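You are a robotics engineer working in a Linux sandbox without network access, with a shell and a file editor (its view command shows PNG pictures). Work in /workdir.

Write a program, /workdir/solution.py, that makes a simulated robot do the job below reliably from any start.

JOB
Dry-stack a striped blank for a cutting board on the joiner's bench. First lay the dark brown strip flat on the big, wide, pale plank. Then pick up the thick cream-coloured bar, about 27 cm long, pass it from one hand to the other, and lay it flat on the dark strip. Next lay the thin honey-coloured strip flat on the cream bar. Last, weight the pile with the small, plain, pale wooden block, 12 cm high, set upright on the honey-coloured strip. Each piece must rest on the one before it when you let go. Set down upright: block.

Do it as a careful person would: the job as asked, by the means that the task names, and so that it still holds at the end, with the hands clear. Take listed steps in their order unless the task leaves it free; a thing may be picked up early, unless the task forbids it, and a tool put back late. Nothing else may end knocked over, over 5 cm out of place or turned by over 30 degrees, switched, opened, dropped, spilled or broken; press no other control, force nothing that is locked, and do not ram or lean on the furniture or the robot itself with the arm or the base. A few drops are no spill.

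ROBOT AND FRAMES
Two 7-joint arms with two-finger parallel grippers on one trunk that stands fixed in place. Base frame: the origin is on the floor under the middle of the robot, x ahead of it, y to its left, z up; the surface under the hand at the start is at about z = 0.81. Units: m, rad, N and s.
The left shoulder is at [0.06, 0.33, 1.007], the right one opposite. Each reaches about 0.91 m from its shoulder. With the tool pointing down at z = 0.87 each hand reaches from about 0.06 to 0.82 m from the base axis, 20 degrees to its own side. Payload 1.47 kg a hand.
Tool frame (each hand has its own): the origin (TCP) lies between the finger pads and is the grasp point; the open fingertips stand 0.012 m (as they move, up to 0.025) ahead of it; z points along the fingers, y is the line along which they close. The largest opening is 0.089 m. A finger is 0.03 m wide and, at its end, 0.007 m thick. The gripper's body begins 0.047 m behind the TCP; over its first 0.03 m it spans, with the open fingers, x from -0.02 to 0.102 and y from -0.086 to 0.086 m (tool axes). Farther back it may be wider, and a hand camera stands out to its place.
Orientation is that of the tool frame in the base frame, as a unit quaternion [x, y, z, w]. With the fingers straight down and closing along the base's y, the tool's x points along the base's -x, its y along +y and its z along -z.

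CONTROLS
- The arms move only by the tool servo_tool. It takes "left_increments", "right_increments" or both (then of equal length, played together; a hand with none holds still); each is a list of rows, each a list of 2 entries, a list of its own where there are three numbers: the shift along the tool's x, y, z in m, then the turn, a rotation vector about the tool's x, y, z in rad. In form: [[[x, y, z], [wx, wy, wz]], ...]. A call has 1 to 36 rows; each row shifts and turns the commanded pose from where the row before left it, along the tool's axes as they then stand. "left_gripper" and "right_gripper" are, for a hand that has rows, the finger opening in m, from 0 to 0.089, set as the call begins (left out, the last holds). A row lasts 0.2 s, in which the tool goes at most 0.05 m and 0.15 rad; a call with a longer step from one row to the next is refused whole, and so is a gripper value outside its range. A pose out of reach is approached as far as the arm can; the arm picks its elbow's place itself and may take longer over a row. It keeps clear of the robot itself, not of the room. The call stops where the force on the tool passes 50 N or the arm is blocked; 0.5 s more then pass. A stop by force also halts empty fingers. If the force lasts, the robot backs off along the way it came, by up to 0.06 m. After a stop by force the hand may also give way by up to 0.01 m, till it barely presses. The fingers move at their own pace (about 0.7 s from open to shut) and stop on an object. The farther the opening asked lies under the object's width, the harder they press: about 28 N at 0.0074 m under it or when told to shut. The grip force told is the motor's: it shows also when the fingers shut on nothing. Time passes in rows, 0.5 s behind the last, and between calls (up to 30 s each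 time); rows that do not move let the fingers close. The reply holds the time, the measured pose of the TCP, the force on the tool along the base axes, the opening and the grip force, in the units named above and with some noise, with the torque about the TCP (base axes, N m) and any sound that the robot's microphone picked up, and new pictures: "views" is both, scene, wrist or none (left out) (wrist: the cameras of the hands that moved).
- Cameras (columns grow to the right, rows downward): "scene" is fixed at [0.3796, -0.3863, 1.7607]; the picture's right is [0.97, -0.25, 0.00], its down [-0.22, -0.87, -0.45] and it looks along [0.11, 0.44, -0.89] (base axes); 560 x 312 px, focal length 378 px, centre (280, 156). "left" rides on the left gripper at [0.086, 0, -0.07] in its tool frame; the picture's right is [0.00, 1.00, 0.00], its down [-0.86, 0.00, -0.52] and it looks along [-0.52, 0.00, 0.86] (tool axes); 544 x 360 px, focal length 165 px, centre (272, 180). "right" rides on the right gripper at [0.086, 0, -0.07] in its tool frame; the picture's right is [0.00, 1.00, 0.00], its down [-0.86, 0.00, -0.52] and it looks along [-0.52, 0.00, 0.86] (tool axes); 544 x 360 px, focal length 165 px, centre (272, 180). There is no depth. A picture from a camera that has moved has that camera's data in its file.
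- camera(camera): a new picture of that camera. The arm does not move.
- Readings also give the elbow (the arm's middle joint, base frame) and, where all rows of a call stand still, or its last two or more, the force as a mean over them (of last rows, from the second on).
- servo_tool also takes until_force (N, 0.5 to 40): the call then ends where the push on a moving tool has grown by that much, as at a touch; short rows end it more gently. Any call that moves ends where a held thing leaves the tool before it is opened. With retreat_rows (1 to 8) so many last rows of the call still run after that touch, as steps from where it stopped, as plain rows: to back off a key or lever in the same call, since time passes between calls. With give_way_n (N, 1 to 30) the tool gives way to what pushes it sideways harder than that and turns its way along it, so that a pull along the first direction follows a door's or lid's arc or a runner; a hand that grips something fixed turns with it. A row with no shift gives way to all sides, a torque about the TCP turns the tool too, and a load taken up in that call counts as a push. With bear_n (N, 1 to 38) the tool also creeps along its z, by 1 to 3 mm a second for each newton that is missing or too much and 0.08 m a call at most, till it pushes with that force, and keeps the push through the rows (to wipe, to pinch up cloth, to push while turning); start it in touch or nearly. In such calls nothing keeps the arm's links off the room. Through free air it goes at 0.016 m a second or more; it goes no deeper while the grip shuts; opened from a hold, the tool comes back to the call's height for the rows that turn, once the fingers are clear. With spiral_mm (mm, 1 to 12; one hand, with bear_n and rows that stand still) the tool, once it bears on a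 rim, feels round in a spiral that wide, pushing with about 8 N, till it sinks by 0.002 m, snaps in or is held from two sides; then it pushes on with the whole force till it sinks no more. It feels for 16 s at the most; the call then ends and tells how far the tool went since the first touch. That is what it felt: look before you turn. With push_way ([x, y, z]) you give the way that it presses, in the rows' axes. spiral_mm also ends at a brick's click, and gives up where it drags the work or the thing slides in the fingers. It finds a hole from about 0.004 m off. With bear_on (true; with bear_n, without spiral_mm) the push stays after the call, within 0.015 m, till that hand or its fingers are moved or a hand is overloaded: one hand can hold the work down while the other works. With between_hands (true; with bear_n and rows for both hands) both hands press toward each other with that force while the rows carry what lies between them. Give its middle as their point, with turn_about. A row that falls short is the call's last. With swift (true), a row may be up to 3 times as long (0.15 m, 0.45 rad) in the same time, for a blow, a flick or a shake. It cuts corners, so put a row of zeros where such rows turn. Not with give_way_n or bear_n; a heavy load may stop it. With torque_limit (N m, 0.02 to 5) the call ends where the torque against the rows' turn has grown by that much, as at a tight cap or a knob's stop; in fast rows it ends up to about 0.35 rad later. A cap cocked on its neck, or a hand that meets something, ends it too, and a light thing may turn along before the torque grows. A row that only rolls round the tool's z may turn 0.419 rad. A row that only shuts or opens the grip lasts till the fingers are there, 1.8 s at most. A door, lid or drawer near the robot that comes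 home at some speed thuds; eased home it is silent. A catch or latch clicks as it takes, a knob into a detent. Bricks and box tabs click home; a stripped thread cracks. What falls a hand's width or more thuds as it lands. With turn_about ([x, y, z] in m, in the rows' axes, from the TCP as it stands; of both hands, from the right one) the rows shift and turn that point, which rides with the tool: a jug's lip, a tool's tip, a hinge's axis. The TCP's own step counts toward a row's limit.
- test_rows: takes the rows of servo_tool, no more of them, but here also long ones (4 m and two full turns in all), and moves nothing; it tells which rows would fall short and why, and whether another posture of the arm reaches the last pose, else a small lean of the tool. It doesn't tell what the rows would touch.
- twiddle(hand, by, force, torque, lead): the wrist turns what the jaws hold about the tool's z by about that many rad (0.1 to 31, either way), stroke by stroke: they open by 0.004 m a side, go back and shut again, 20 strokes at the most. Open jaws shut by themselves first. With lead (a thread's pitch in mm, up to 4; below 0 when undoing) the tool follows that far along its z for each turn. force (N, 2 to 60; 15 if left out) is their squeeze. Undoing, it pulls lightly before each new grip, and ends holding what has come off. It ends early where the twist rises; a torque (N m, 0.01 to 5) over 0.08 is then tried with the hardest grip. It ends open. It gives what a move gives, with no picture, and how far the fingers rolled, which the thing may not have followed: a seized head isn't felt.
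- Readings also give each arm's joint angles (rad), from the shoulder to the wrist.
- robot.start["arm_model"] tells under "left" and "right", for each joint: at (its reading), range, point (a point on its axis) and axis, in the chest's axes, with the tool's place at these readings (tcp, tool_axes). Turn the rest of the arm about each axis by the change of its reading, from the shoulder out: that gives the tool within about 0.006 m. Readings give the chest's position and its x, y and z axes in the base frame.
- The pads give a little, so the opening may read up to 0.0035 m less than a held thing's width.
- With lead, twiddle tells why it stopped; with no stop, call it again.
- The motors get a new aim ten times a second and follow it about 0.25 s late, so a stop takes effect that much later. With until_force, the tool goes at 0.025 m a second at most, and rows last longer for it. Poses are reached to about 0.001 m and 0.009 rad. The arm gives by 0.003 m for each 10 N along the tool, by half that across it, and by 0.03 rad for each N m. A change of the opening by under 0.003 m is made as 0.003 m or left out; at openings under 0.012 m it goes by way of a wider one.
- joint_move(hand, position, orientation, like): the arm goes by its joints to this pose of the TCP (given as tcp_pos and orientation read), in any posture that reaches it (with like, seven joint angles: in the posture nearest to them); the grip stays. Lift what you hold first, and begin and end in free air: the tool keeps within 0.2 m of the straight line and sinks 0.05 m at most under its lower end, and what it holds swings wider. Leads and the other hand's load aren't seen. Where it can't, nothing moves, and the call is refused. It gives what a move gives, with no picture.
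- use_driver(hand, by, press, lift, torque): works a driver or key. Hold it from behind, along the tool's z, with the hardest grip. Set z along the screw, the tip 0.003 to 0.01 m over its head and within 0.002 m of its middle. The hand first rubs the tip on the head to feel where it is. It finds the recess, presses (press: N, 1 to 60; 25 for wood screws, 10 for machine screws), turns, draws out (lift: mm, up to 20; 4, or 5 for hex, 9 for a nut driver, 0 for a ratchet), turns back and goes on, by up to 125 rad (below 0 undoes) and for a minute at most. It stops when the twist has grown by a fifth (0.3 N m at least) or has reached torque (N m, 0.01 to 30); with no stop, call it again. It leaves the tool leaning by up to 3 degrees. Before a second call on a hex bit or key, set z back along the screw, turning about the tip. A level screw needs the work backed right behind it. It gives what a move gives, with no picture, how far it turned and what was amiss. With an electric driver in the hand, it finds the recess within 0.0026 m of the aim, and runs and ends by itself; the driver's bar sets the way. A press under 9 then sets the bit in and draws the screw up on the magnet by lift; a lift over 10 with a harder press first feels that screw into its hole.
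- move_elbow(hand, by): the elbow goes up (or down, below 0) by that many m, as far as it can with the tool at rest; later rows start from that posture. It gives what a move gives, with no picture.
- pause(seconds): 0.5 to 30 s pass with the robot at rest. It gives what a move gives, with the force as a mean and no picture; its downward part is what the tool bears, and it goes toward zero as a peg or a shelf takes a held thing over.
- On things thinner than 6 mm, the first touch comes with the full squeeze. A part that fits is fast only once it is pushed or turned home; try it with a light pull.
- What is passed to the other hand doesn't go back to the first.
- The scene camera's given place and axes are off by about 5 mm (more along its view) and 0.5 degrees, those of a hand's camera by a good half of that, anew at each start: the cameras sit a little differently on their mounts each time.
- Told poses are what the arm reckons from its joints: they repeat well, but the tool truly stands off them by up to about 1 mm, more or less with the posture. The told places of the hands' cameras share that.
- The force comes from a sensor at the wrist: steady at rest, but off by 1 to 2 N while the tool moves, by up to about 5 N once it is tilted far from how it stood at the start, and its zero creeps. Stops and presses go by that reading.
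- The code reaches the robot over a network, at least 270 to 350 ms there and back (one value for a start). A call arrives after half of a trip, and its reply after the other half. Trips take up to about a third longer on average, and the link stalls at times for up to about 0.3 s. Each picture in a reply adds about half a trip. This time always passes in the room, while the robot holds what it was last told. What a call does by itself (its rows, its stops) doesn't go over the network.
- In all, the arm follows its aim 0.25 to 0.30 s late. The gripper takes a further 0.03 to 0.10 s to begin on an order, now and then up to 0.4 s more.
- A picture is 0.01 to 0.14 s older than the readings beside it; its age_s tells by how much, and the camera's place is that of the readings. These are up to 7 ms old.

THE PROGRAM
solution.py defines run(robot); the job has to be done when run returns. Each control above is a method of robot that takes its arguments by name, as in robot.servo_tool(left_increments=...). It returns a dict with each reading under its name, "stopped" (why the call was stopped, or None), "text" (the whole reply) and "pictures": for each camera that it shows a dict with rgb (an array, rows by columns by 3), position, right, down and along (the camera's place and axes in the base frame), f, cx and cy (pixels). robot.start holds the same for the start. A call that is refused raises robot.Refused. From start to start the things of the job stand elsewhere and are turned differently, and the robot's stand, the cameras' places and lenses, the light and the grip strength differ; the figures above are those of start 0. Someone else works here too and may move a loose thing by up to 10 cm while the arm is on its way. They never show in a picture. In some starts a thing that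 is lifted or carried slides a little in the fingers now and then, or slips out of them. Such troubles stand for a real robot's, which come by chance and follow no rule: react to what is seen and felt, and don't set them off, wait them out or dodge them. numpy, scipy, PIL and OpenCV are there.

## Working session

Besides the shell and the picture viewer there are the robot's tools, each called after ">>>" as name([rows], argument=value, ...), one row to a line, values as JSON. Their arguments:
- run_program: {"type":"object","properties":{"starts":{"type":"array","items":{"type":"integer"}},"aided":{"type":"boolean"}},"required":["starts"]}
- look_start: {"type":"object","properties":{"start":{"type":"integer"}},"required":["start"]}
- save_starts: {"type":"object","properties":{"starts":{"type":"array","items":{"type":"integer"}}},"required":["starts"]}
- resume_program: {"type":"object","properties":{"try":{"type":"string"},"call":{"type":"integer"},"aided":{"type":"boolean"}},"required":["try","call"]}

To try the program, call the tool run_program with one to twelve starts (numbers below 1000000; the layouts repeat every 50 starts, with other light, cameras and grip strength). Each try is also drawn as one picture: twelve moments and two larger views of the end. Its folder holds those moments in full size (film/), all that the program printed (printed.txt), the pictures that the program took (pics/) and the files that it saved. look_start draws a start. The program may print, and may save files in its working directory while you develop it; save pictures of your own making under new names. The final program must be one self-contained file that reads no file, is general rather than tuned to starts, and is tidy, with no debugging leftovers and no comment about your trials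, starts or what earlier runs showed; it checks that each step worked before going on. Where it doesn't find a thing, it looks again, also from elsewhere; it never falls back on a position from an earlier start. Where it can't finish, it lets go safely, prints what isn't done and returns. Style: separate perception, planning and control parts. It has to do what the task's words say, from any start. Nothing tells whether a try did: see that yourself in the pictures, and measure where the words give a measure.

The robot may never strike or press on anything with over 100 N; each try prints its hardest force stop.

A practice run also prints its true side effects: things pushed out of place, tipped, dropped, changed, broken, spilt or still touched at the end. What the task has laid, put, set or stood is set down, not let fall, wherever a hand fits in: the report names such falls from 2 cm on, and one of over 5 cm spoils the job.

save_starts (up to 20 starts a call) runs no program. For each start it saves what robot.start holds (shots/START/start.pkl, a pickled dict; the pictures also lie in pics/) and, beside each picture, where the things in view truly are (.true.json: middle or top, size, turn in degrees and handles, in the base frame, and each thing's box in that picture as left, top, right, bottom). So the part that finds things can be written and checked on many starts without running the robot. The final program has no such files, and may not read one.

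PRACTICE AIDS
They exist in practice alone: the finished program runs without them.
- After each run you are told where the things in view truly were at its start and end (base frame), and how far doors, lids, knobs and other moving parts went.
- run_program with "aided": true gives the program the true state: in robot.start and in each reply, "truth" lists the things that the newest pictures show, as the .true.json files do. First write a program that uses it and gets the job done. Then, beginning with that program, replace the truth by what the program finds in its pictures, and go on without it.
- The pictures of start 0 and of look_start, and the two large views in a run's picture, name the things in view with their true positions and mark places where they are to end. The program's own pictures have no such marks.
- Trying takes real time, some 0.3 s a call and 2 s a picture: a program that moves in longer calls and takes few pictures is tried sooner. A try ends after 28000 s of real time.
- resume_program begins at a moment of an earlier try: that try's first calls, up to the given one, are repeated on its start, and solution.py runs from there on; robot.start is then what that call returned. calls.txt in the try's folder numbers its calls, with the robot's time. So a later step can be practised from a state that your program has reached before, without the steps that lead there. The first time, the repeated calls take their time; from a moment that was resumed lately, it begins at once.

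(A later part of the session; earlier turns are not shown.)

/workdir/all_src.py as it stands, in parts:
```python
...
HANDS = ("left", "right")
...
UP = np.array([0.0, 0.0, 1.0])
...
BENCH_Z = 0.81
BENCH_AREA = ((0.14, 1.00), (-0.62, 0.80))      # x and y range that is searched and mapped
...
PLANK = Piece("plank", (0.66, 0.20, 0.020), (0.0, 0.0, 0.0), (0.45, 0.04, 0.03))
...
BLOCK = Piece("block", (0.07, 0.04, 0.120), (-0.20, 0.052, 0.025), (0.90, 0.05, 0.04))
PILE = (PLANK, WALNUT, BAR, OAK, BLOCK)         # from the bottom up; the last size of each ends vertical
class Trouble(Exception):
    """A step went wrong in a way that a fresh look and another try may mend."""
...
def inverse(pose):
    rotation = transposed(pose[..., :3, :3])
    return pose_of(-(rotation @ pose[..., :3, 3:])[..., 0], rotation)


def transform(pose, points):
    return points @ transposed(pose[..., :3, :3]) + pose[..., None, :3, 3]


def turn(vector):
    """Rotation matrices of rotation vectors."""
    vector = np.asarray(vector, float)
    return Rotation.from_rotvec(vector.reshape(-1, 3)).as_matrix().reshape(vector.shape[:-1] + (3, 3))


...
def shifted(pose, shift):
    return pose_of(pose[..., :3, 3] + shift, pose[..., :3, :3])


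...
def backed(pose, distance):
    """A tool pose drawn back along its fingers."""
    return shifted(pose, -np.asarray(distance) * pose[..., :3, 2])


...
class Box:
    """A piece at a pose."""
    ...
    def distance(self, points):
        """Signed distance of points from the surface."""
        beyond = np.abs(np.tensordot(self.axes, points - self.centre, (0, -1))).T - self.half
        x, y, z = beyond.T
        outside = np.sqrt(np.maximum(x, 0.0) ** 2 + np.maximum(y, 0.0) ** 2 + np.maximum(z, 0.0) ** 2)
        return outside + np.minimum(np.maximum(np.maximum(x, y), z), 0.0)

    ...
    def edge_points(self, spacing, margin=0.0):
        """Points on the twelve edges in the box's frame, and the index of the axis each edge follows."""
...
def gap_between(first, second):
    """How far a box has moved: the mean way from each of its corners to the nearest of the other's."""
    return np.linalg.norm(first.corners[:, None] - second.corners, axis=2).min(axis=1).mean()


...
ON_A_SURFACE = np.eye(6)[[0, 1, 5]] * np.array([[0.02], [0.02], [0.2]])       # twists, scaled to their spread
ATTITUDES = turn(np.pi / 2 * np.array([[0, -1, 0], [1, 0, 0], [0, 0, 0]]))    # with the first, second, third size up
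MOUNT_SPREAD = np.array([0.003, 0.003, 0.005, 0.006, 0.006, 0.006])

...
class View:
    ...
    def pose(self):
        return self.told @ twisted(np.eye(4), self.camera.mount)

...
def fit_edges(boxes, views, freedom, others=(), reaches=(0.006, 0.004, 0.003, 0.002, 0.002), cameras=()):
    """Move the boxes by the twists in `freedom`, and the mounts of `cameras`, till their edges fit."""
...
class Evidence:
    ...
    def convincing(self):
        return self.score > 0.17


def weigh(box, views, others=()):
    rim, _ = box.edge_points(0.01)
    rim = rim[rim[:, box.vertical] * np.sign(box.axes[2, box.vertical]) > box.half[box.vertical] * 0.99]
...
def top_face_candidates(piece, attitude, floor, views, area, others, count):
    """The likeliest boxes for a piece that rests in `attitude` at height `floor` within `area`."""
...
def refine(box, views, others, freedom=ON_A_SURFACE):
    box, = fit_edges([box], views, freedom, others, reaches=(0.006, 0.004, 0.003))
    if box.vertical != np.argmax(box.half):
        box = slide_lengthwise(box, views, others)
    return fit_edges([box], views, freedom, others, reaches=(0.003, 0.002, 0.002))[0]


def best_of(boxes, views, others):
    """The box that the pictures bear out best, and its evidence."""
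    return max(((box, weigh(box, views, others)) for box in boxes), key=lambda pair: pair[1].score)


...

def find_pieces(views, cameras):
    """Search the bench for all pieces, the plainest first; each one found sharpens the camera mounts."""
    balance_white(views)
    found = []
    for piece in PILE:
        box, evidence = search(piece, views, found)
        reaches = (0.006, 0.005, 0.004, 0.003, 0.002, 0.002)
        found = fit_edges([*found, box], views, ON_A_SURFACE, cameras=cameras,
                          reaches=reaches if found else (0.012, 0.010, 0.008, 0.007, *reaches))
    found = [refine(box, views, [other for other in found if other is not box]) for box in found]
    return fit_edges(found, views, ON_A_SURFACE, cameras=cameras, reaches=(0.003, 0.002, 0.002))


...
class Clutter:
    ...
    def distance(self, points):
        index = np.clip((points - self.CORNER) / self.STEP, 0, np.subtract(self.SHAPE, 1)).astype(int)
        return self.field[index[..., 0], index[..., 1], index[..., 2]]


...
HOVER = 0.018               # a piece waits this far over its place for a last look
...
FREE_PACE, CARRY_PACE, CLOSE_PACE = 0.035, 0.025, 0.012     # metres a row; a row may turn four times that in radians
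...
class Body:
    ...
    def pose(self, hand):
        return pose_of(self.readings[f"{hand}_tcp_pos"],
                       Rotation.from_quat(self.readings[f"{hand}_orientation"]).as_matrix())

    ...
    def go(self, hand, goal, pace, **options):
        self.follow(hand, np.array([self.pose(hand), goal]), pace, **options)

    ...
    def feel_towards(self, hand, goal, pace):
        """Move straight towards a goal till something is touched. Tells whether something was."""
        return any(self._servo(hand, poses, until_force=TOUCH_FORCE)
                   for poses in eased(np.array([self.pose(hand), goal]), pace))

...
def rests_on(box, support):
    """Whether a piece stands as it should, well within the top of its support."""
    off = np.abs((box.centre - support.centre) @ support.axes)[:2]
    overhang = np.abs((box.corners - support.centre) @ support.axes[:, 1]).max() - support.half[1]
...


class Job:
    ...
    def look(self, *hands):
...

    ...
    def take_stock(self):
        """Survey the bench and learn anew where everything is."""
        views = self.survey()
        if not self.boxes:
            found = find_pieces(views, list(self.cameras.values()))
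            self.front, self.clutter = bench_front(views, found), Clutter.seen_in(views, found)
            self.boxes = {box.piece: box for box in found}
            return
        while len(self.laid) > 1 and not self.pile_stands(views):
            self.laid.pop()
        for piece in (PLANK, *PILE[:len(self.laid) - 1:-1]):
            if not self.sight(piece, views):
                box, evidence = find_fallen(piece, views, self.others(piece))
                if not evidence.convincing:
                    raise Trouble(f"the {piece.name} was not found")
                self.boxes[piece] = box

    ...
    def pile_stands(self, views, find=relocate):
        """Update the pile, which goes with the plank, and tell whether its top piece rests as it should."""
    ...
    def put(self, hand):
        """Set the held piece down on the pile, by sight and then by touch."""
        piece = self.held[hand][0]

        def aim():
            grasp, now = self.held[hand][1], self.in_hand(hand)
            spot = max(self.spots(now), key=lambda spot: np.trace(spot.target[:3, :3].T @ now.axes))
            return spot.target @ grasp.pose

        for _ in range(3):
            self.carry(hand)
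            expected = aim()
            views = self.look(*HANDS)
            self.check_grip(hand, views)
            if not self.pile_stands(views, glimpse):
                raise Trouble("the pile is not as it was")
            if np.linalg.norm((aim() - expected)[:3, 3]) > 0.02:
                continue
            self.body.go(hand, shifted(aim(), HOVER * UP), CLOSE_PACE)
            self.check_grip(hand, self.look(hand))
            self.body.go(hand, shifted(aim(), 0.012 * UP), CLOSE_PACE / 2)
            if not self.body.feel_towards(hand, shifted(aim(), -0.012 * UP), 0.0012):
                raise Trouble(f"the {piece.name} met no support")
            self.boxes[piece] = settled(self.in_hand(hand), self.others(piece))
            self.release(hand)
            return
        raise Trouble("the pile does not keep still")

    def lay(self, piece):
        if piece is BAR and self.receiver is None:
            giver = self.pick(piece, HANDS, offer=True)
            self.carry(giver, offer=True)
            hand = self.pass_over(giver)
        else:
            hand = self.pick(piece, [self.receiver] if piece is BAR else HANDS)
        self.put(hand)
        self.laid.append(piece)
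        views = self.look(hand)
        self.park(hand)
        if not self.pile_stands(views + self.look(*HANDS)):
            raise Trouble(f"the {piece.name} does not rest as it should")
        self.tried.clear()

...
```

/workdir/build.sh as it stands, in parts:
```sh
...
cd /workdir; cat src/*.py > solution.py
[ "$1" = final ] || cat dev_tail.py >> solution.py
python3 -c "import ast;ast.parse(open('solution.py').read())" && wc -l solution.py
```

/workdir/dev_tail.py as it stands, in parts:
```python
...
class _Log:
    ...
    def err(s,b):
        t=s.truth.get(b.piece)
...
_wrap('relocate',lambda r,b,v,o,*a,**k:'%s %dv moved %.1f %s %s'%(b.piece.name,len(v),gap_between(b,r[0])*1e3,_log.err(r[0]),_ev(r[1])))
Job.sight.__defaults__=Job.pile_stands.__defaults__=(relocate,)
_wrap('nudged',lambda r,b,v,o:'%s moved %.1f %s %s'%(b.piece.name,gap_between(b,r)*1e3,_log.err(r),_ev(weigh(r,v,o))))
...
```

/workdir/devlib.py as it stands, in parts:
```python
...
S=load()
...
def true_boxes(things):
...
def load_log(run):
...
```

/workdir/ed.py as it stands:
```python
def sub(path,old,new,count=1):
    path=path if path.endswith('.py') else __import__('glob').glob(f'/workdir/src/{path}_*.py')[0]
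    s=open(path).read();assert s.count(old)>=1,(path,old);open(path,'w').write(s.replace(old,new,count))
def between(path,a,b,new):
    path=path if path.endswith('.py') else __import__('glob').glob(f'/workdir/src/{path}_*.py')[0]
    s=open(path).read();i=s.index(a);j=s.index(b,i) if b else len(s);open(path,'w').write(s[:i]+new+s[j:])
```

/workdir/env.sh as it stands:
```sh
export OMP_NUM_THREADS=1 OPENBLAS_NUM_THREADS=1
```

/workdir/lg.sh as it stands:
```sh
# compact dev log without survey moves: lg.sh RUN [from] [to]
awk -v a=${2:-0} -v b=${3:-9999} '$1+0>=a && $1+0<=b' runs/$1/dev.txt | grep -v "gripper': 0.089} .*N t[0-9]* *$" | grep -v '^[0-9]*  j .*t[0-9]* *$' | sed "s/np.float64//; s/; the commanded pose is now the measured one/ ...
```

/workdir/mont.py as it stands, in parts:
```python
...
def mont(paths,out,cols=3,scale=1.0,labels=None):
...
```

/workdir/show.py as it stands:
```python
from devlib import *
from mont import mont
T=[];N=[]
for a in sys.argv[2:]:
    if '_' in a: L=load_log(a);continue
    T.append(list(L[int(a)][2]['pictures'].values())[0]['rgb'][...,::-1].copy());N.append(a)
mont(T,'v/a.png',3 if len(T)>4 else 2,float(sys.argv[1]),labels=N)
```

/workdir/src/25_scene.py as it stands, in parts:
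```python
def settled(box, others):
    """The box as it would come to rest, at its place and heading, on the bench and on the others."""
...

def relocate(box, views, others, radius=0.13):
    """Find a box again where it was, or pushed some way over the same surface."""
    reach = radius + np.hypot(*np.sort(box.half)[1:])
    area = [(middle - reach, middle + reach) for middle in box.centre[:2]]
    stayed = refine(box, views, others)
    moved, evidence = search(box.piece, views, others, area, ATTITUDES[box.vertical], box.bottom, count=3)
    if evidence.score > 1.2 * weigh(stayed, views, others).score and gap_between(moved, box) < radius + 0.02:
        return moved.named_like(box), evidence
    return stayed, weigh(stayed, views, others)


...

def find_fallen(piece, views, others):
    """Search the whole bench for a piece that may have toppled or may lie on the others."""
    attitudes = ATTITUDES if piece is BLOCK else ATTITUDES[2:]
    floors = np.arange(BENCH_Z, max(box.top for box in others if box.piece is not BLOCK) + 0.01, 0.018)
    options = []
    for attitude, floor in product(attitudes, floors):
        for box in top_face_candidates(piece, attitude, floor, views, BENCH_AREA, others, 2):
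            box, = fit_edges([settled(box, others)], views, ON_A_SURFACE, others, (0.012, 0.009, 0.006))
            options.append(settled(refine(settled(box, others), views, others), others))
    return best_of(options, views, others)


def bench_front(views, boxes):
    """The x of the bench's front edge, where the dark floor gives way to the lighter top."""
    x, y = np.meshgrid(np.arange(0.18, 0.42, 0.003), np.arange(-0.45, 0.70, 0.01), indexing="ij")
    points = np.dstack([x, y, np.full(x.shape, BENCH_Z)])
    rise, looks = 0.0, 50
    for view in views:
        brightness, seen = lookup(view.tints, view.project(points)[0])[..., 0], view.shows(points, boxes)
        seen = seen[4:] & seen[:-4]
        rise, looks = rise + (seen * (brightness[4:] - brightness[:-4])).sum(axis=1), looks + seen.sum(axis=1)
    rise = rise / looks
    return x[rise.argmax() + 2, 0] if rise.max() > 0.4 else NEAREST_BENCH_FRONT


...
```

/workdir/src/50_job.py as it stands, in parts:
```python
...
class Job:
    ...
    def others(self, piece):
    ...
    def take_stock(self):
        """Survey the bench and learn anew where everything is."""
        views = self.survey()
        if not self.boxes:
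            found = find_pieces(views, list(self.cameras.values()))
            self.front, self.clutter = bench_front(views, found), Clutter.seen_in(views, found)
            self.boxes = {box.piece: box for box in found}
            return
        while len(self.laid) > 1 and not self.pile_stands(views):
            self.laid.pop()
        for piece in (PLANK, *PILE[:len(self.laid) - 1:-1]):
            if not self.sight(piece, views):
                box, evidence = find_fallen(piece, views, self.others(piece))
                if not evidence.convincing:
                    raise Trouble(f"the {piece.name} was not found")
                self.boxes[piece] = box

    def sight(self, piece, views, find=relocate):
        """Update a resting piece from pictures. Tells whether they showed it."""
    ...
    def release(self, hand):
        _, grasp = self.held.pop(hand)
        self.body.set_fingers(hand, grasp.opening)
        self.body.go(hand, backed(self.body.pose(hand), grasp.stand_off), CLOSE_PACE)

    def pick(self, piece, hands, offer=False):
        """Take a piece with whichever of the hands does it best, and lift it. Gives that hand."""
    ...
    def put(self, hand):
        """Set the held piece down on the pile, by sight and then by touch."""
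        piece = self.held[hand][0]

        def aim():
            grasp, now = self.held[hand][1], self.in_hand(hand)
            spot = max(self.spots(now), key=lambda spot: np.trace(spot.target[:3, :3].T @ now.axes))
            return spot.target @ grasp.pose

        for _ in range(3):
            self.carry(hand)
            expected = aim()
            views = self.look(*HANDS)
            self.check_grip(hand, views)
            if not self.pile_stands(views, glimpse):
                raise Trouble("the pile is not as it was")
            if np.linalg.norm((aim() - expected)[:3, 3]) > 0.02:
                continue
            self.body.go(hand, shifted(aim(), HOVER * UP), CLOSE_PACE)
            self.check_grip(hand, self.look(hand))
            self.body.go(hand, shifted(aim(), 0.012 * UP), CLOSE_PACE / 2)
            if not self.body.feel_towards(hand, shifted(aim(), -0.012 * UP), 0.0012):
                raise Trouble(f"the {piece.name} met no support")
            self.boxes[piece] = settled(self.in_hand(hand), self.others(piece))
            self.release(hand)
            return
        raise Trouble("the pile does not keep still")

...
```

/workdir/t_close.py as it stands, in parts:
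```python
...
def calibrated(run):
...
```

View /workdir/v/a.png

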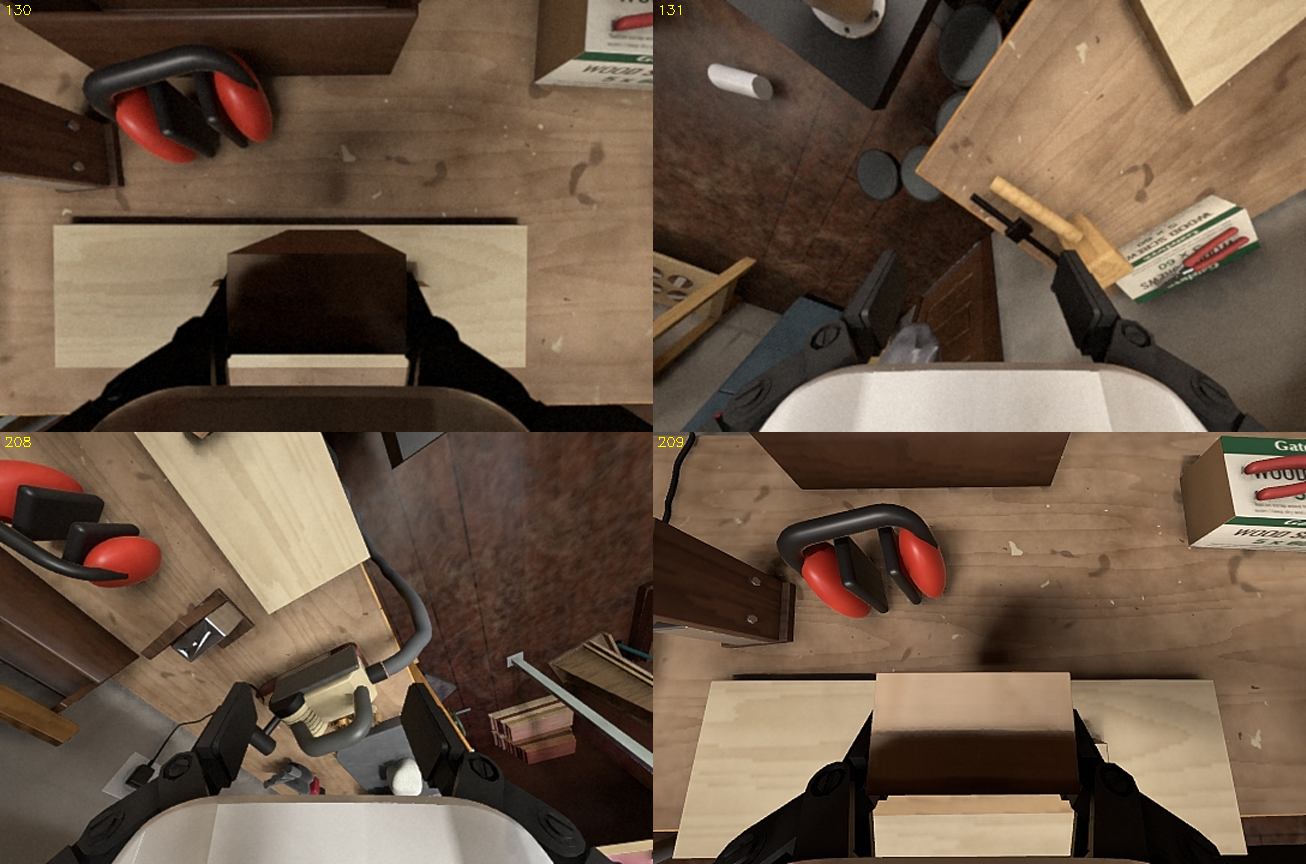

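```bash
cd /workdir && sh lg.sh 011_start30 116 145; sh lg.sh 011_start38 100 230 | head -70
```

```text
118 relocate plank 3v moved 1.8 err(0.7 1.0 0.0 | 0.1) e0.61 t0.91 s0.88 =0.61 [1.4s]
118 relocate honey strip 3v moved 0.5 err(1.0 1.1 0.0 | 0.7) e0.62 t0.82 s1.00 =0.62 [0.4s]
118 ## The honey strip is laid.
118 plan_pick block right 8.1 w40+13 off-9 lean78 camT [0.9s]
118 plan_pick block left 8.1 None [0.3s]
119 . r 23 [ 0.678 -0.078 0.924] F [0.2 0.3 0.5] op 0.0886 0N t318 
120 relocate block 1v moved 2.3 err(-1.5 1.1 0.0 | 0.5) e0.52 t0.68 s1.00 =0.51 [0.2s]
121 . r 1 {g: 0.053} [ 0.678 -0.078 0.924] F [0.1 0.3 0.6] op 0.0525 0N t320 
122 . r 8 [ 0.739 -0.077 0.91 ] F [-0.1 0.3 0.5] op 0.0525 0N t322 
123 nudged block moved 0.4 err(-1.6 1.5 0.0 | 0.4) e0.43 t0.63 s1.00 =0.40 [0.0s]
124 . r 3 [ 0.744 -0.077 0.909] F [0.1 0.3 0.5] op 0.0525 0N t325 
125 . r 15 {'until_force': 5.0} [ 0.791 -0.076 0.898] F [0.1 0.3 0.5] op 0.0525 0N t329 
126 . r 1 {g: 0.025} [ 0.791 -0.076 0.899] F [ 0.1 -0.1 0.7] op 0.0399 28N t330 
127 . r 7 [ 0.792 -0.076 0.924] F [ 0.1 0.2 -2.1] op 0.0399 28N t332 
128 check_grip right err(-0.2 1.6 -2.6 | -0.7) tilt 0.5/0 e0.43 t0.46 s0.57 =0.33 [0.1s]
128 plan_put 1.4 [2.9s]
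129 . r 33 [0.334 0.169 1.001] F [ 0. 0.1 -1.9] op 0.0399 28N t343 
131 check_grip right err(0.0 0.7 -3.3 | -0.4) tilt 1.3/1 e0.55 t0.90 s0.57 =0.55 [0.1s]
131 relocate plank 2v moved 1.4 err(-0.4 1.9 0.0 | 0.0) e0.50 t0.93 s0.66 =0.50 [1.6s]
131 nudged plank moved 1.2 err(-0.4 1.5 0.0 | -0.0) e0.50 t0.93 s0.66 =0.50 [0.0s]
131 relocate honey strip 2v moved 5.2 err(-3.4 3.9 0.0 | 0.6) e0.44 t0.50 s0.29 =0.28 [0.4s]
131 nudged honey strip moved 4.3 err(-3.3 1.0 0.0 | 0.6) e0.46 t0.50 s0.27 =0.28 [0.0s]
132 . r 9 [0.409 0.166 0.989] F [ 0.3 0.3 -2. ] op 0.0399 28N t350 
133 check_grip right err(1.3 0.7 -2.7 | -0.2) tilt 0.8/1 e0.46 t0.90 s0.57 =0.46 [0.1s]
134 . r 4 [0.408 0.168 0.984] F [ 0.2 0.2 -1.8] op 0.0399 28N t352 
135 . r 23 {'until_force': 5.0} [0.408 0.168 0.968] F [-0.1 0.4 1.1] op 0.0399 28N t356 stopped in row 18 (right hand): TOUCH; the commanded pose now lies on the row's line, as far along as 
136 . r 1 {g: 0.053} [0.409 0.168 0.968] F [0.2 0.2 0.6] op 0.0536 0N t358 
137 . r 13 [0.316 0.168 0.991] F [0.3 0.3 0.5] op 0.0536 0N t361 
137 ## Setback: the right hand fell short of its goal.
100 nudged honey strip moved 0.1 err(-0.8 -1.0 0.0 | -0.3) e0.55 t0.59 s0.76 =0.49 [0.0s]
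101 . r 3 [ 0.738 -0.22 0.881] F [-0.8 1.1 0.9] op 0.0704 0N t271 
102 . r 15 {'until_force': 5.0} [ 0.737 -0.2 0.85 ] F [-1.7 1.3 1.4] op 0.0704 0N t274 stopped in row 13 (right hand): TOUCH; the commanded pose now lies on the row's line, as far along as t
103 . r 6 [ 0.739 -0.227 0.888] F [-0.9 1.2 0.8] op 0.0704 0N t276 
103 ## Setback: the right hand touched something on its way to the honey strip.
105 plan_travel 1.9 [1.3s]
135 relocate plank 12v moved 0.9 err(1.0 -1.0 0.0 | 0.0) e0.59 t0.86 s1.00 =0.59 [4.3s]
135 relocate cream bar 12v moved 1.0 err(0.8 -1.0 0.0 | 0.5) e0.45 t0.84 s1.00 =0.45 [2.1s]
135 relocate plank 12v moved 0.0 err(1.0 -1.0 0.0 | 0.0) e0.59 t0.86 s1.00 =0.59 [3.9s]
135 relocate block 12v moved 0.4 err(0.5 -1.5 0.0 | -1.1) e0.48 t0.92 s1.00 =0.48 [1.6s]
135 relocate honey strip 12v moved 1.4 err(0.4 -1.7 0.0 | -0.2) e0.47 t0.91 s1.00 =0.47 [2.0s]
135 plan_pick honey strip right 21.3 w50+13 off+50 lean34 camU [25.6s]
135 plan_pick honey strip left 21.3 None [0.7s]
136 . r 27 [ 0.267 -0.163 0.958] F [-0.8 0.8 0.5] op 0.0884 0N t380 
137 . r 27 [ 0.739 -0.21 0.89 ] F [-0.7 1.3 0.6] op 0.0884 0N t386 
138 relocate honey strip 1v moved 1.6 err(-1.0 -0.8 0.0 | -0.3) e0.56 t0.64 s0.70 =0.53 [0.5s]
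139 . r 1 {g: 0.063} [ 0.739 -0.21 0.89 ] F [-0.8 1.2 0.8] op 0.0624 0N t389 
140 . r 3 [ 0.738 -0.208 0.885] F [-0.9 0.9 0.6] op 0.0624 0N t390 
141 nudged honey strip moved 0.1 err(-0.8 -0.8 0.0 | -0.3) e0.54 t0.60 s0.70 =0.48 [0.0s]
142 . r 3 [ 0.737 -0.204 0.881] F [-0.7 0.8 0.7] op 0.0624 0N t392 
143 . r 15 {'until_force': 5.0} [ 0.737 -0.182 0.848] F [-2.3 0.9 1.6] op 0.0624 0N t396 stopped in row 14 (right hand): TOUCH; the commanded pose now lies on the row's line, as far along as
144 . r 7 [ 0.74 -0.211 0.889] F [-0.9 1.1 0.4] op 0.0624 0N t398 
144 ## Setback: the right hand touched something on its way to the honey strip.
177 relocate plank 12v moved 0.1 err(1.1 -0.9 0.0 | 0.0) e0.58 t0.88 s1.00 =0.58 [3.9s]
177 relocate cream bar 12v moved 0.1 err(0.8 -1.0 0.0 | 0.5) e0.46 t0.86 s1.00 =0.46 [2.0s]
177 relocate plank 12v moved 0.0 err(1.1 -0.9 0.0 | 0.0) e0.58 t0.88 s1.00 =0.58 [4.4s]
177 relocate block 12v moved 0.1 err(0.4 -1.4 0.0 | -0.9) e0.48 t0.94 s1.00 =0.48 [1.5s]
177 relocate honey strip 12v moved 1.7 err(0.4 -1.7 0.0 | -0.1) e0.46 t0.92 s1.00 =0.46 [2.2s]
177 plan_pick honey strip right 23.3 w50+13 off+50 lean34 camU [27.9s]
177 plan_pick honey strip left 23.3 None [0.7s]
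178 . r 30 [ 0.263 -0.121 0.994] F [-0.9 1. 0.8] op 0.0884 0N t508 
179 . r 30 [ 0.739 -0.21 0.891] F [-0.6 1. 0.7] op 0.0884 0N t515 
180 relocate honey strip 1v moved 1.7 err(-1.0 -0.8 0.0 | -0.3) e0.54 t0.60 s0.70 =0.48 [0.6s]
181 . r 1 {g: 0.063} [ 0.738 -0.21 0.891] F [-0.7 1.2 0.7] op 0.0624 0N t517 
182 . r 3 [ 0.737 -0.208 0.886] F [-0.9 1.3 0.8] op 0.0624 0N t519 
183 nudged honey strip moved 0.1 err(-1.0 -0.8 0.0 | -0.2) e0.55 t0.60 s0.70 =0.50 [0.0s]
184 . r 3 [ 0.738 -0.205 0.88 ] F [-0.7 1.2 0.6] op 0.0624 0N t521 
185 . r 15 {'until_force': 5.0} [ 0.738 -0.182 0.849] F [-1.8 1.1 1.7] op 0.0624 0N t524 stopped in row 14 (right hand): TOUCH; the commanded pose now lies on the row's line, as far along as
186 . r 7 [ 0.738 -0.21 0.89 ] F [-0.6 1.5 0.5] op 0.0624 0N t527 
186 ## Setback: the right hand touched something on its way to the honey strip.
218 relocate plank 12v moved 0.2 err(1.1 -1.1 0.0 | 0.0) e0.58 t0.90 s1.00 =0.58 [5.2s]
218 relocate cream bar 12v moved 0.1 err(0.9 -1.1 0.0 | 0.5) e0.46 t0.92 s1.00 =0.46 [2.3s]
218 relocate plank 12v moved 0.0 err(1.1 -1.1 0.0 | 0.0) e0.58 t0.90 s1.00 =0.58 [5.2s]
218 relocate block 12v moved 0.2 err(0.5 -1.6 0.0 | -1.1) e0.48 t0.93 s1.00 =0.48 [1.9s]
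218 relocate honey strip 12v moved 1.9 err(0.5 -1.9 0.0 | -0.2) e0.46 t0.91 s1.00 =0.46 [2.5s]
218 plan_pick honey strip right 20.9 w50+13 off+85 lean34 camU [39.5s]
218 plan_pick honey strip left 20.9 None [0.8s]
219 . r 26 [ 0.266 -0.227 0.96 ] F [-0.6 0.3 0. ] op 0.0884 0N t632 
220 . r 26 [ 0.737 -0.174 0.889] F [-0.8 1.4 0.4] op 0.0884 0N t638 
221 relocate honey strip 1v moved 1.8 err(-1.0 -0.9 0.0 | -0.3) e0.57 t0.63 s0.61 =0.53 [0.7s]
222 . r 1 {g: 0.063} [ 0.737 -0.174 0.889] F [-0.9 1.5 0.4] op 0.0624 0N t640 
223 . r 3 [ 0.737 -0.172 0.886] F [-1.1 1.3 0.5] op 0.0624 0N t642 
224 nudged honey strip moved 0.0 err(-1.0 -0.9 0.0 | -0.3) e0.53 t0.52 s0.61 =0.44 [0.0s]
225 . r 3 [ 0.736 -0.17 0.881] F [-0.7 0.8 0.3] op 0.0624 0N t644 
226 . r 15 {'until_force': 5.0} [ 0.736 -0.146 0.845] F [-0.9 1.4 0.9] op 0.0624 0N t648 stopped in row 15 (right hand): TOUCH; the commanded pose now lies on the row's line, as far along as
227 . r 7 [ 0.736 -0.174 0.888] F [-0.8 1.1 0.1] op 0.0624 0N t650 
227 ## Setback: the right hand touched something on its way to the honey strip.
```

```bash
cd /workdir && . ./env.sh && cp -r src v/src_ctx4 && python3 - <<'E'
from ed import *
sub('20','''        return self.score > 0.17
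''','''        return self.score > 0.17

    def beats(self, other):
        return self.score > 1.2 * other.score
''')
sub('20',"ATTITUDES = turn(","ANYHOW = np.diag([0.02, 0.02, 0.02, 0.2, 0.2, 0.2])\nATTITUDES = turn(")
sub('25' if 'def relocate' in open('src/25_scene.py').read() else '20',"if evidence.score > 1.2 * weigh(stayed, views, others).score and gap","if evidence.beats(weigh(stayed, views, others)) and gap")
between('25','def find_fallen','def bench_front','''def find_fallen(piece, views, others):
    """Search the whole bench for a piece that may have toppled, or may lie on the others or on the clutter."""
    attitudes = ATTITUDES if piece is BLOCK else ATTITUDES[2:]
    floors = np.arange(BENCH_Z, max(BENCH_Z + 0.04, *(box.top for box in others if box.piece is not BLOCK)) + 0.01, 0.018)
    resting, propped = [], []
    for attitude, floor in product(attitudes, floors):
        for box in top_face_candidates(piece, attitude, floor, views, BENCH_AREA, others, 2):
            propped.append(refine(fit_edges([box], views, ANYHOW, others, WIDE_REACHES)[0], views, others, ANYHOW))
            box, = fit_edges([settled(box, others)], views, ON_A_SURFACE, others, WIDE_REACHES)
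            resting.append(settled(refine(settled(box, others), views, others), others))
    resting, propped = best_of(resting, views, others), best_of(propped, views, others)
    return propped if propped[1].beats(resting[1]) else resting


def find_again(box, views, others):
    """Find a piece after a setback: near its last place if that is beyond doubt, else wherever it shows best."""
    near = relocate(box, views, others)
    if near[1].score > 0.45 or box.piece is PLANK:
        return near
    anywhere = find_fallen(box.piece, views, others)
    return anywhere if anywhere[1].beats(near[1]) else near


''')
sub('20',"MOUNT_SPREAD = np.array","WIDE_REACHES = (0.012, 0.010, 0.008, 0.007)                                   # of the first steps of a rough fit\nMOUNT_SPREAD = np.array")
sub('25' if 'def find_pieces' in open('src/25_scene.py').read() else '20',"(0.012, 0.010, 0.008, 0.007, *reaches)","WIDE_REACHES + reaches")
sub('50','''            if not self.sight(piece, views):
                box, evidence = find_fallen(piece, views, self.others(piece))
                if not evidence.convincing:
                    raise Trouble(f"the {piece.name} was not found")
                self.boxes[piece] = box
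''','''            if not self.sight(piece, views, find_again):
                raise Trouble(f"the {piece.name} was not found")
''')
sub('50','''        self.body.go(hand, backed(self.body.pose(hand), grasp.stand_off), CLOSE_PACE)

    def pick''','''        with suppress(Trouble):         # the way on is planned from wherever the hand gets to
            self.body.go(hand, backed(self.body.pose(hand), grasp.stand_off), CLOSE_PACE)

    def pick''')
sub('50','''            self.body.go(hand, shifted(aim(), 0.012 * UP), CLOSE_PACE / 2)
            if not self.body.feel_towards(hand, shifted(aim(), -0.012 * UP), 0.0012):
''','''            self.body.go(hand, shifted(aim(), HOVER * UP), CLOSE_PACE / 2)
            if not self.body.feel_towards(hand, shifted(aim(), -0.012 * UP), 0.0012):
''')
E
grep -n "def glimpse" -A8 src/25_scene.py; grep -n "def pile_stands" -A12 src/50_job.py
```

```text
36:def glimpse(box, views, others):
37-    """Relocate a box whose ends are hidden or unclear: a shift along its length alone is not believed."""
38-    found, evidence = relocate(box, views, others)
39-    in_line = found.at(shifted(found.pose, ((box.centre - found.centre) @ box.long_way) * box.long_way))
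40-    return nudged(box, views, others) if gap_between(in_line, box) < 0.008 else found, evidence
41-
42-
43-def gripped(box, tool, views, others):
44-    """A held box corrected for sliding and tipping between the pads, and its evidence.
88:    def pile_stands(self, views, find=relocate):
89-        """Update the pile, which goes with the plank, and tell whether its top piece rests as it should."""
90-        before = self.boxes[PLANK]
91-        if self.sight(PLANK, views, find) and gap_between(before, self.boxes[PLANK]) > 0.015:
92-            push = self.boxes[PLANK].pose @ inverse(before.pose)
93-            self.boxes.update({piece: Box(piece, push @ self.boxes[piece].pose) for piece in self.laid[1:]})
94-        if len(self.laid) == 1:
95-            return True
96-        below, top = self.laid[-2:]
97-        return self.sight(top, views, find) and rests_on(self.boxes[top], self.boxes[below])
98-
99-    def check_grip(self, hand, views):
100-        """Make sure that the hand still has its piece, and learn how that lies in the fingers."""
```

```bash
cd /workdir && . ./env.sh && python3 - <<'E'
from ed import *
between('50','    def pile_stands','    def check_grip','''    def follow_plank(self, views, find=relocate):
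        """Update the plank; if it has been pushed, the pile has gone with it."""
        before = self.boxes[PLANK]
        if self.sight(PLANK, views, find) and gap_between(before, self.boxes[PLANK]) > 0.015:
            push = self.boxes[PLANK].pose @ inverse(before.pose)
            self.boxes.update({piece: Box(piece, push @ self.boxes[piece].pose) for piece in self.laid[1:]})

    def top_rests(self, views, find=relocate):
        """Update the top piece of the pile, and tell whether it rests as it should."""
        if len(self.laid) == 1:
            return True
        below, top = self.laid[-2:]
        return self.sight(top, views, find) and rests_on(self.boxes[top], self.boxes[below])

''')
sub('50','''        while len(self.laid) > 1 and not self.pile_stands(views):
            self.laid.pop()
        for piece in (PLANK, *PILE[:len(self.laid) - 1:-1]):
''','''        self.follow_plank(views)
        while not self.top_rests(views):
            self.laid.pop()
        for piece in reversed(PILE[len(self.laid):]):
''')
sub('25',"if near[1].score > 0.45 or box.piece is PLANK:","if near[1].score > 0.45:")
sub('50','''            if not self.pile_stands(views, glimpse):
''','''            self.follow_plank(views, glimpse)
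            in_view = weigh(self.boxes[support], views, self.others(support)).seen > 0.3
            if in_view and not self.top_rests(views, glimpse):
''')
sub('50','''        piece = self.held[hand][0]

        def aim''','''        piece, support = self.held[hand][0], self.laid[-1]

        def aim''')
sub('50','''        if not self.pile_stands(views + self.look(*HANDS)):
''','''        views += self.look(*HANDS)
        self.follow_plank(views)
        if not self.top_rests(views):
''')
sub('dev_tail.py','Job.sight.__defaults__=Job.pile_stands.__defaults__=(relocate,)','Job.sight.__defaults__=Job.follow_plank.__defaults__=Job.top_rests.__defaults__=(relocate,)')
E
cat > t_fall.py <<'E'
"""find_again after setbacks in logged runs."""
from t_close import *
import time
ev=lambda e:'e%.2f t%.2f s%.2f=%.2f'%(e.edges,e.tint,e.seen,e.score)
run,last=sys.argv[1],int(sys.argv[2]);L,V,cams=calibrated(run)
idx=[k for k in sorted(V) if k<=last][-12:];vs=[V[k]() for k in idx];tb={}
for k in sorted(V):
    if k<=last: tb.update(true_boxes(L[k][2].get('truth') or []))
for name in sys.argv[3:]:
    p=getattr(S,name);oth=[x for x in tb.values() if x.piece is not p];t=time.time()
    b,e=S.find_fallen(p,vs,oth);print(run,name,err(b,tb[p]),'dz %.1f tilt %.1f'%((b.centre-tb[p].centre)[2]*1e3,np.degrees(b.tilt)),ev(e),'%.0fs'%(time.time()-t),flush=True)
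E
(python3 t_fall.py 011_start26 71 WALNUT BAR OAK BLOCK > s1.txt & python3 t_fall.py 011_start10 171 OAK BLOCK BAR > s2.txt; wait; cat s1.txt s2.txt)
```

```text
011_start26 WALNUT (  0.9  -0.3  0.2) dz 0.0 tilt 0.0 e0.52 t0.85 s1.00=0.52 16s
011_start26 BAR (  0.9  -0.7 -0.2) dz 0.0 tilt 0.0 e0.60 t0.94 s1.00=0.60 14s
011_start26 OAK (  0.5  -0.2  0.5) dz 0.0 tilt 0.0 e0.49 t0.93 s1.00=0.49 13s
011_start26 BLOCK (  0.8  -0.0  0.9) dz 0.0 tilt 0.0 e0.52 t0.94 s1.00=0.52 42s
011_start10 OAK (  2.4  -0.8  0.6) dz 0.0 tilt 0.0 e0.52 t0.93 s1.00=0.52 19s
011_start10 BLOCK ( -1.6   1.4 -2.5) dz 0.0 tilt 0.0 e0.32 t0.96 s1.00=0.32 57s
011_start10 BAR (-68.8 209.6 -0.6) dz -42.3 tilt 7.2 e0.63 t0.74 s0.45=0.60 12s
```

```bash
cd /workdir && . ./env.sh && python3 - <<'E'
from ed import *
between('25','def find_fallen','def find_again','''def has_room(box, others):
    """Whether a box reaches neither into the bench nor into another."""
    points = transform(box.pose, box.edge_points(0.01)[0])
    return box.bottom > BENCH_Z - 0.004 and all(other.distance(points).min() > -0.004 for other in others)


def find_fallen(piece, views, others):
    """Search the whole bench for a piece that may have toppled, or may lie on the others or on the clutter."""
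    attitudes = ATTITUDES if piece is BLOCK else ATTITUDES[2:]
    highest = max(BENCH_Z + 0.04, *(box.top for box in others if box.piece is not BLOCK))
    resting, propped = [], []
    for attitude, floor in product(attitudes, np.arange(BENCH_Z, highest + 0.01, 0.018)):
        for box in top_face_candidates(piece, attitude, floor, views, BENCH_AREA, others, 2):
            propped.append(refine(fit_edges([box], views, ANYHOW, others, WIDE_REACHES)[0], views, others, ANYHOW))
            box, = fit_edges([settled(box, others)], views, ON_A_SURFACE, others, WIDE_REACHES)
            resting.append(settled(refine(settled(box, others), views, others), others))
    resting = best_of(resting, views, others)
    propped = best_of([resting[0], *(box for box in propped if has_room(box, others))], views, others)
    return propped if propped[1].beats(resting[1]) else resting


''')
E
(python3 t_fall.py 011_start14 166 OAK BLOCK > s1.txt & python3 t_fall.py 011_start10 171 BAR WALNUT > s2.txt; python3 t_fall.py 011_start10 86 BAR >> s2.txt; wait; cat s1.txt s2.txt)
```

```text
011_start14 OAK (  0.1   0.6  0.3) dz 0.0 tilt 0.0 e0.49 t0.74 s1.00=0.49 21s
011_start14 BLOCK (  0.1   1.0  0.3) dz -0.0 tilt 0.0 e0.41 t0.81 s1.00=0.41 84s
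011_start10 BAR (  1.3  -1.3  0.0) dz 0.0 tilt 0.0 e0.48 t0.86 s1.00=0.48 13s
011_start10 WALNUT (188.6 481.6 84.2) dz -5.9 tilt 5.2 e0.35 t0.24 s0.93=0.19 17s
011_start10 BAR (  4.1  -2.8  0.6) dz 0.0 tilt 0.0 e0.49 t0.93 s1.00=0.49 15s
```

```bash
cd /workdir && . ./env.sh && python3 show.py 1.2 011_start38 23 25 96 100 && python3 - <<'E'
from devlib import *
L=load_log('011_start38')
T={}
for n,k,r in L[:30]:
    for t in r.get('truth') or []: T[t['name']]=t
for t in T.values(): print(t['name'],t.get('centre'),t.get('size'),t.get('yaw'))
E
```

```text
Traceback (most recent call last):
  File "/workdir/show.py", line 6, in <module>
    T.append(list(L[int(a)][2]['pictures'].values())[0]['rgb'][...,::-1].copy());N.append(a)
             ~~~~~~~~~~~~~~~~~~~~~~~~~~~~~~~~~~~~~~~^^^
IndexError: list index out of range
```

View /workdir/v/a.png

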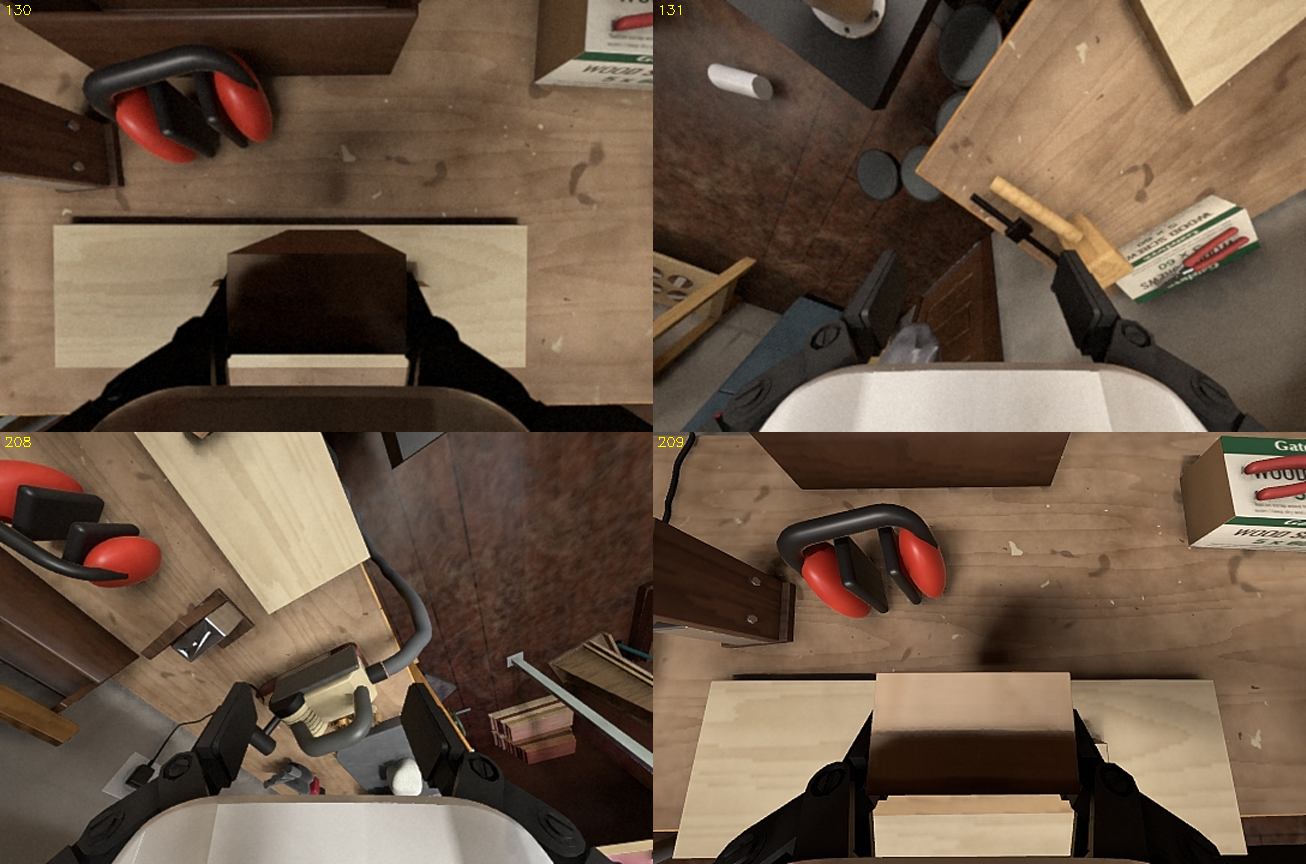

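```bash
cd /workdir && . ./env.sh && python3 - <<'E'
from devlib import *
from mont import mont
L=load_log('011_start38')
idx=[i for i,(n,k,r) in enumerate(L) if n=='camera'];print(idx[:40])
T={}
for n,k,r in L[:30]:
    for t in r.get('truth') or []: T[t['name']]=t
for t in T.values(): print(t['name'],t.get('centre'),t.get('size'),t.get('yaw'))
sel=[idx[7],idx[10],97,100]
sel=[min(idx,key=lambda i:abs(i-s)) for s in sel]
mont([list(L[i][2]['pictures'].values())[0]['rgb'][...,::-1].copy() for i in sel],'v/a.png',2,1.2,labels=[str(s) for s in sel])
E
```

```text
[2, 4, 6, 8, 10, 12, 16, 18, 20, 22, 24, 26, 30, 33, 38, 40, 41, 43, 48, 51, 52, 54, 57, 62, 65, 66, 68, 69, 72, 73, 82, 83, 85, 90, 93, 94, 97, 100, 109, 111]
walnut strip [0.515, -0.16, 0.817] [0.28, 0.05, 0.014] 0.0
maple plank [0.505, 0.256, 0.82] [0.66, 0.2, 0.02] -86.0
maple offcut [0.515, -0.26, 0.821] [0.27, 0.06, 0.022] 0.0
oak strip [0.739, -0.226, 0.817] [0.24, 0.05, 0.014] 92.0
beech block [0.84, -0.076, 0.87] [0.04, 0.07, 0.12] -169.0
joiner mallet [0.559, -0.376, 0.875] [0.082, 0.261, 0.131] -90.0
bench holdfast [0.561, -0.45, 0.879] [0.05, 0.272, 0.14] -90.0
ear muffs [0.735, 0.32, 0.878] [0.161, 0.085, 0.136] -75.0
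long pine plank [0.82, 0.25, 1.202] [2.55, 0.24, 0.035] -90.0
long padauk plank [0.78, 0.45, 1.235] [2.0, 0.14, 0.03] -90.0
dowel jig [0.695, 0.515, 0.875] [0.09, 0.09, 0.13] -85.0
wooden tool tote [0.89, 0.28, 0.895] [0.5, 0.1, 0.17] -90.0
belt sander [0.527, 0.718, 0.912] [0.104, 0.283, 0.203] -90.0
aluminium track [0.7, 0.83, 1.175] [2.3, 0.05, 0.02] -90.0
pliers [0.848, -0.252, 0.878] [0.173, 0.04, 0.016] -82.0
screw carton [0.855, -0.27, 0.84] [0.25, 0.13, 0.06] -94.0
```

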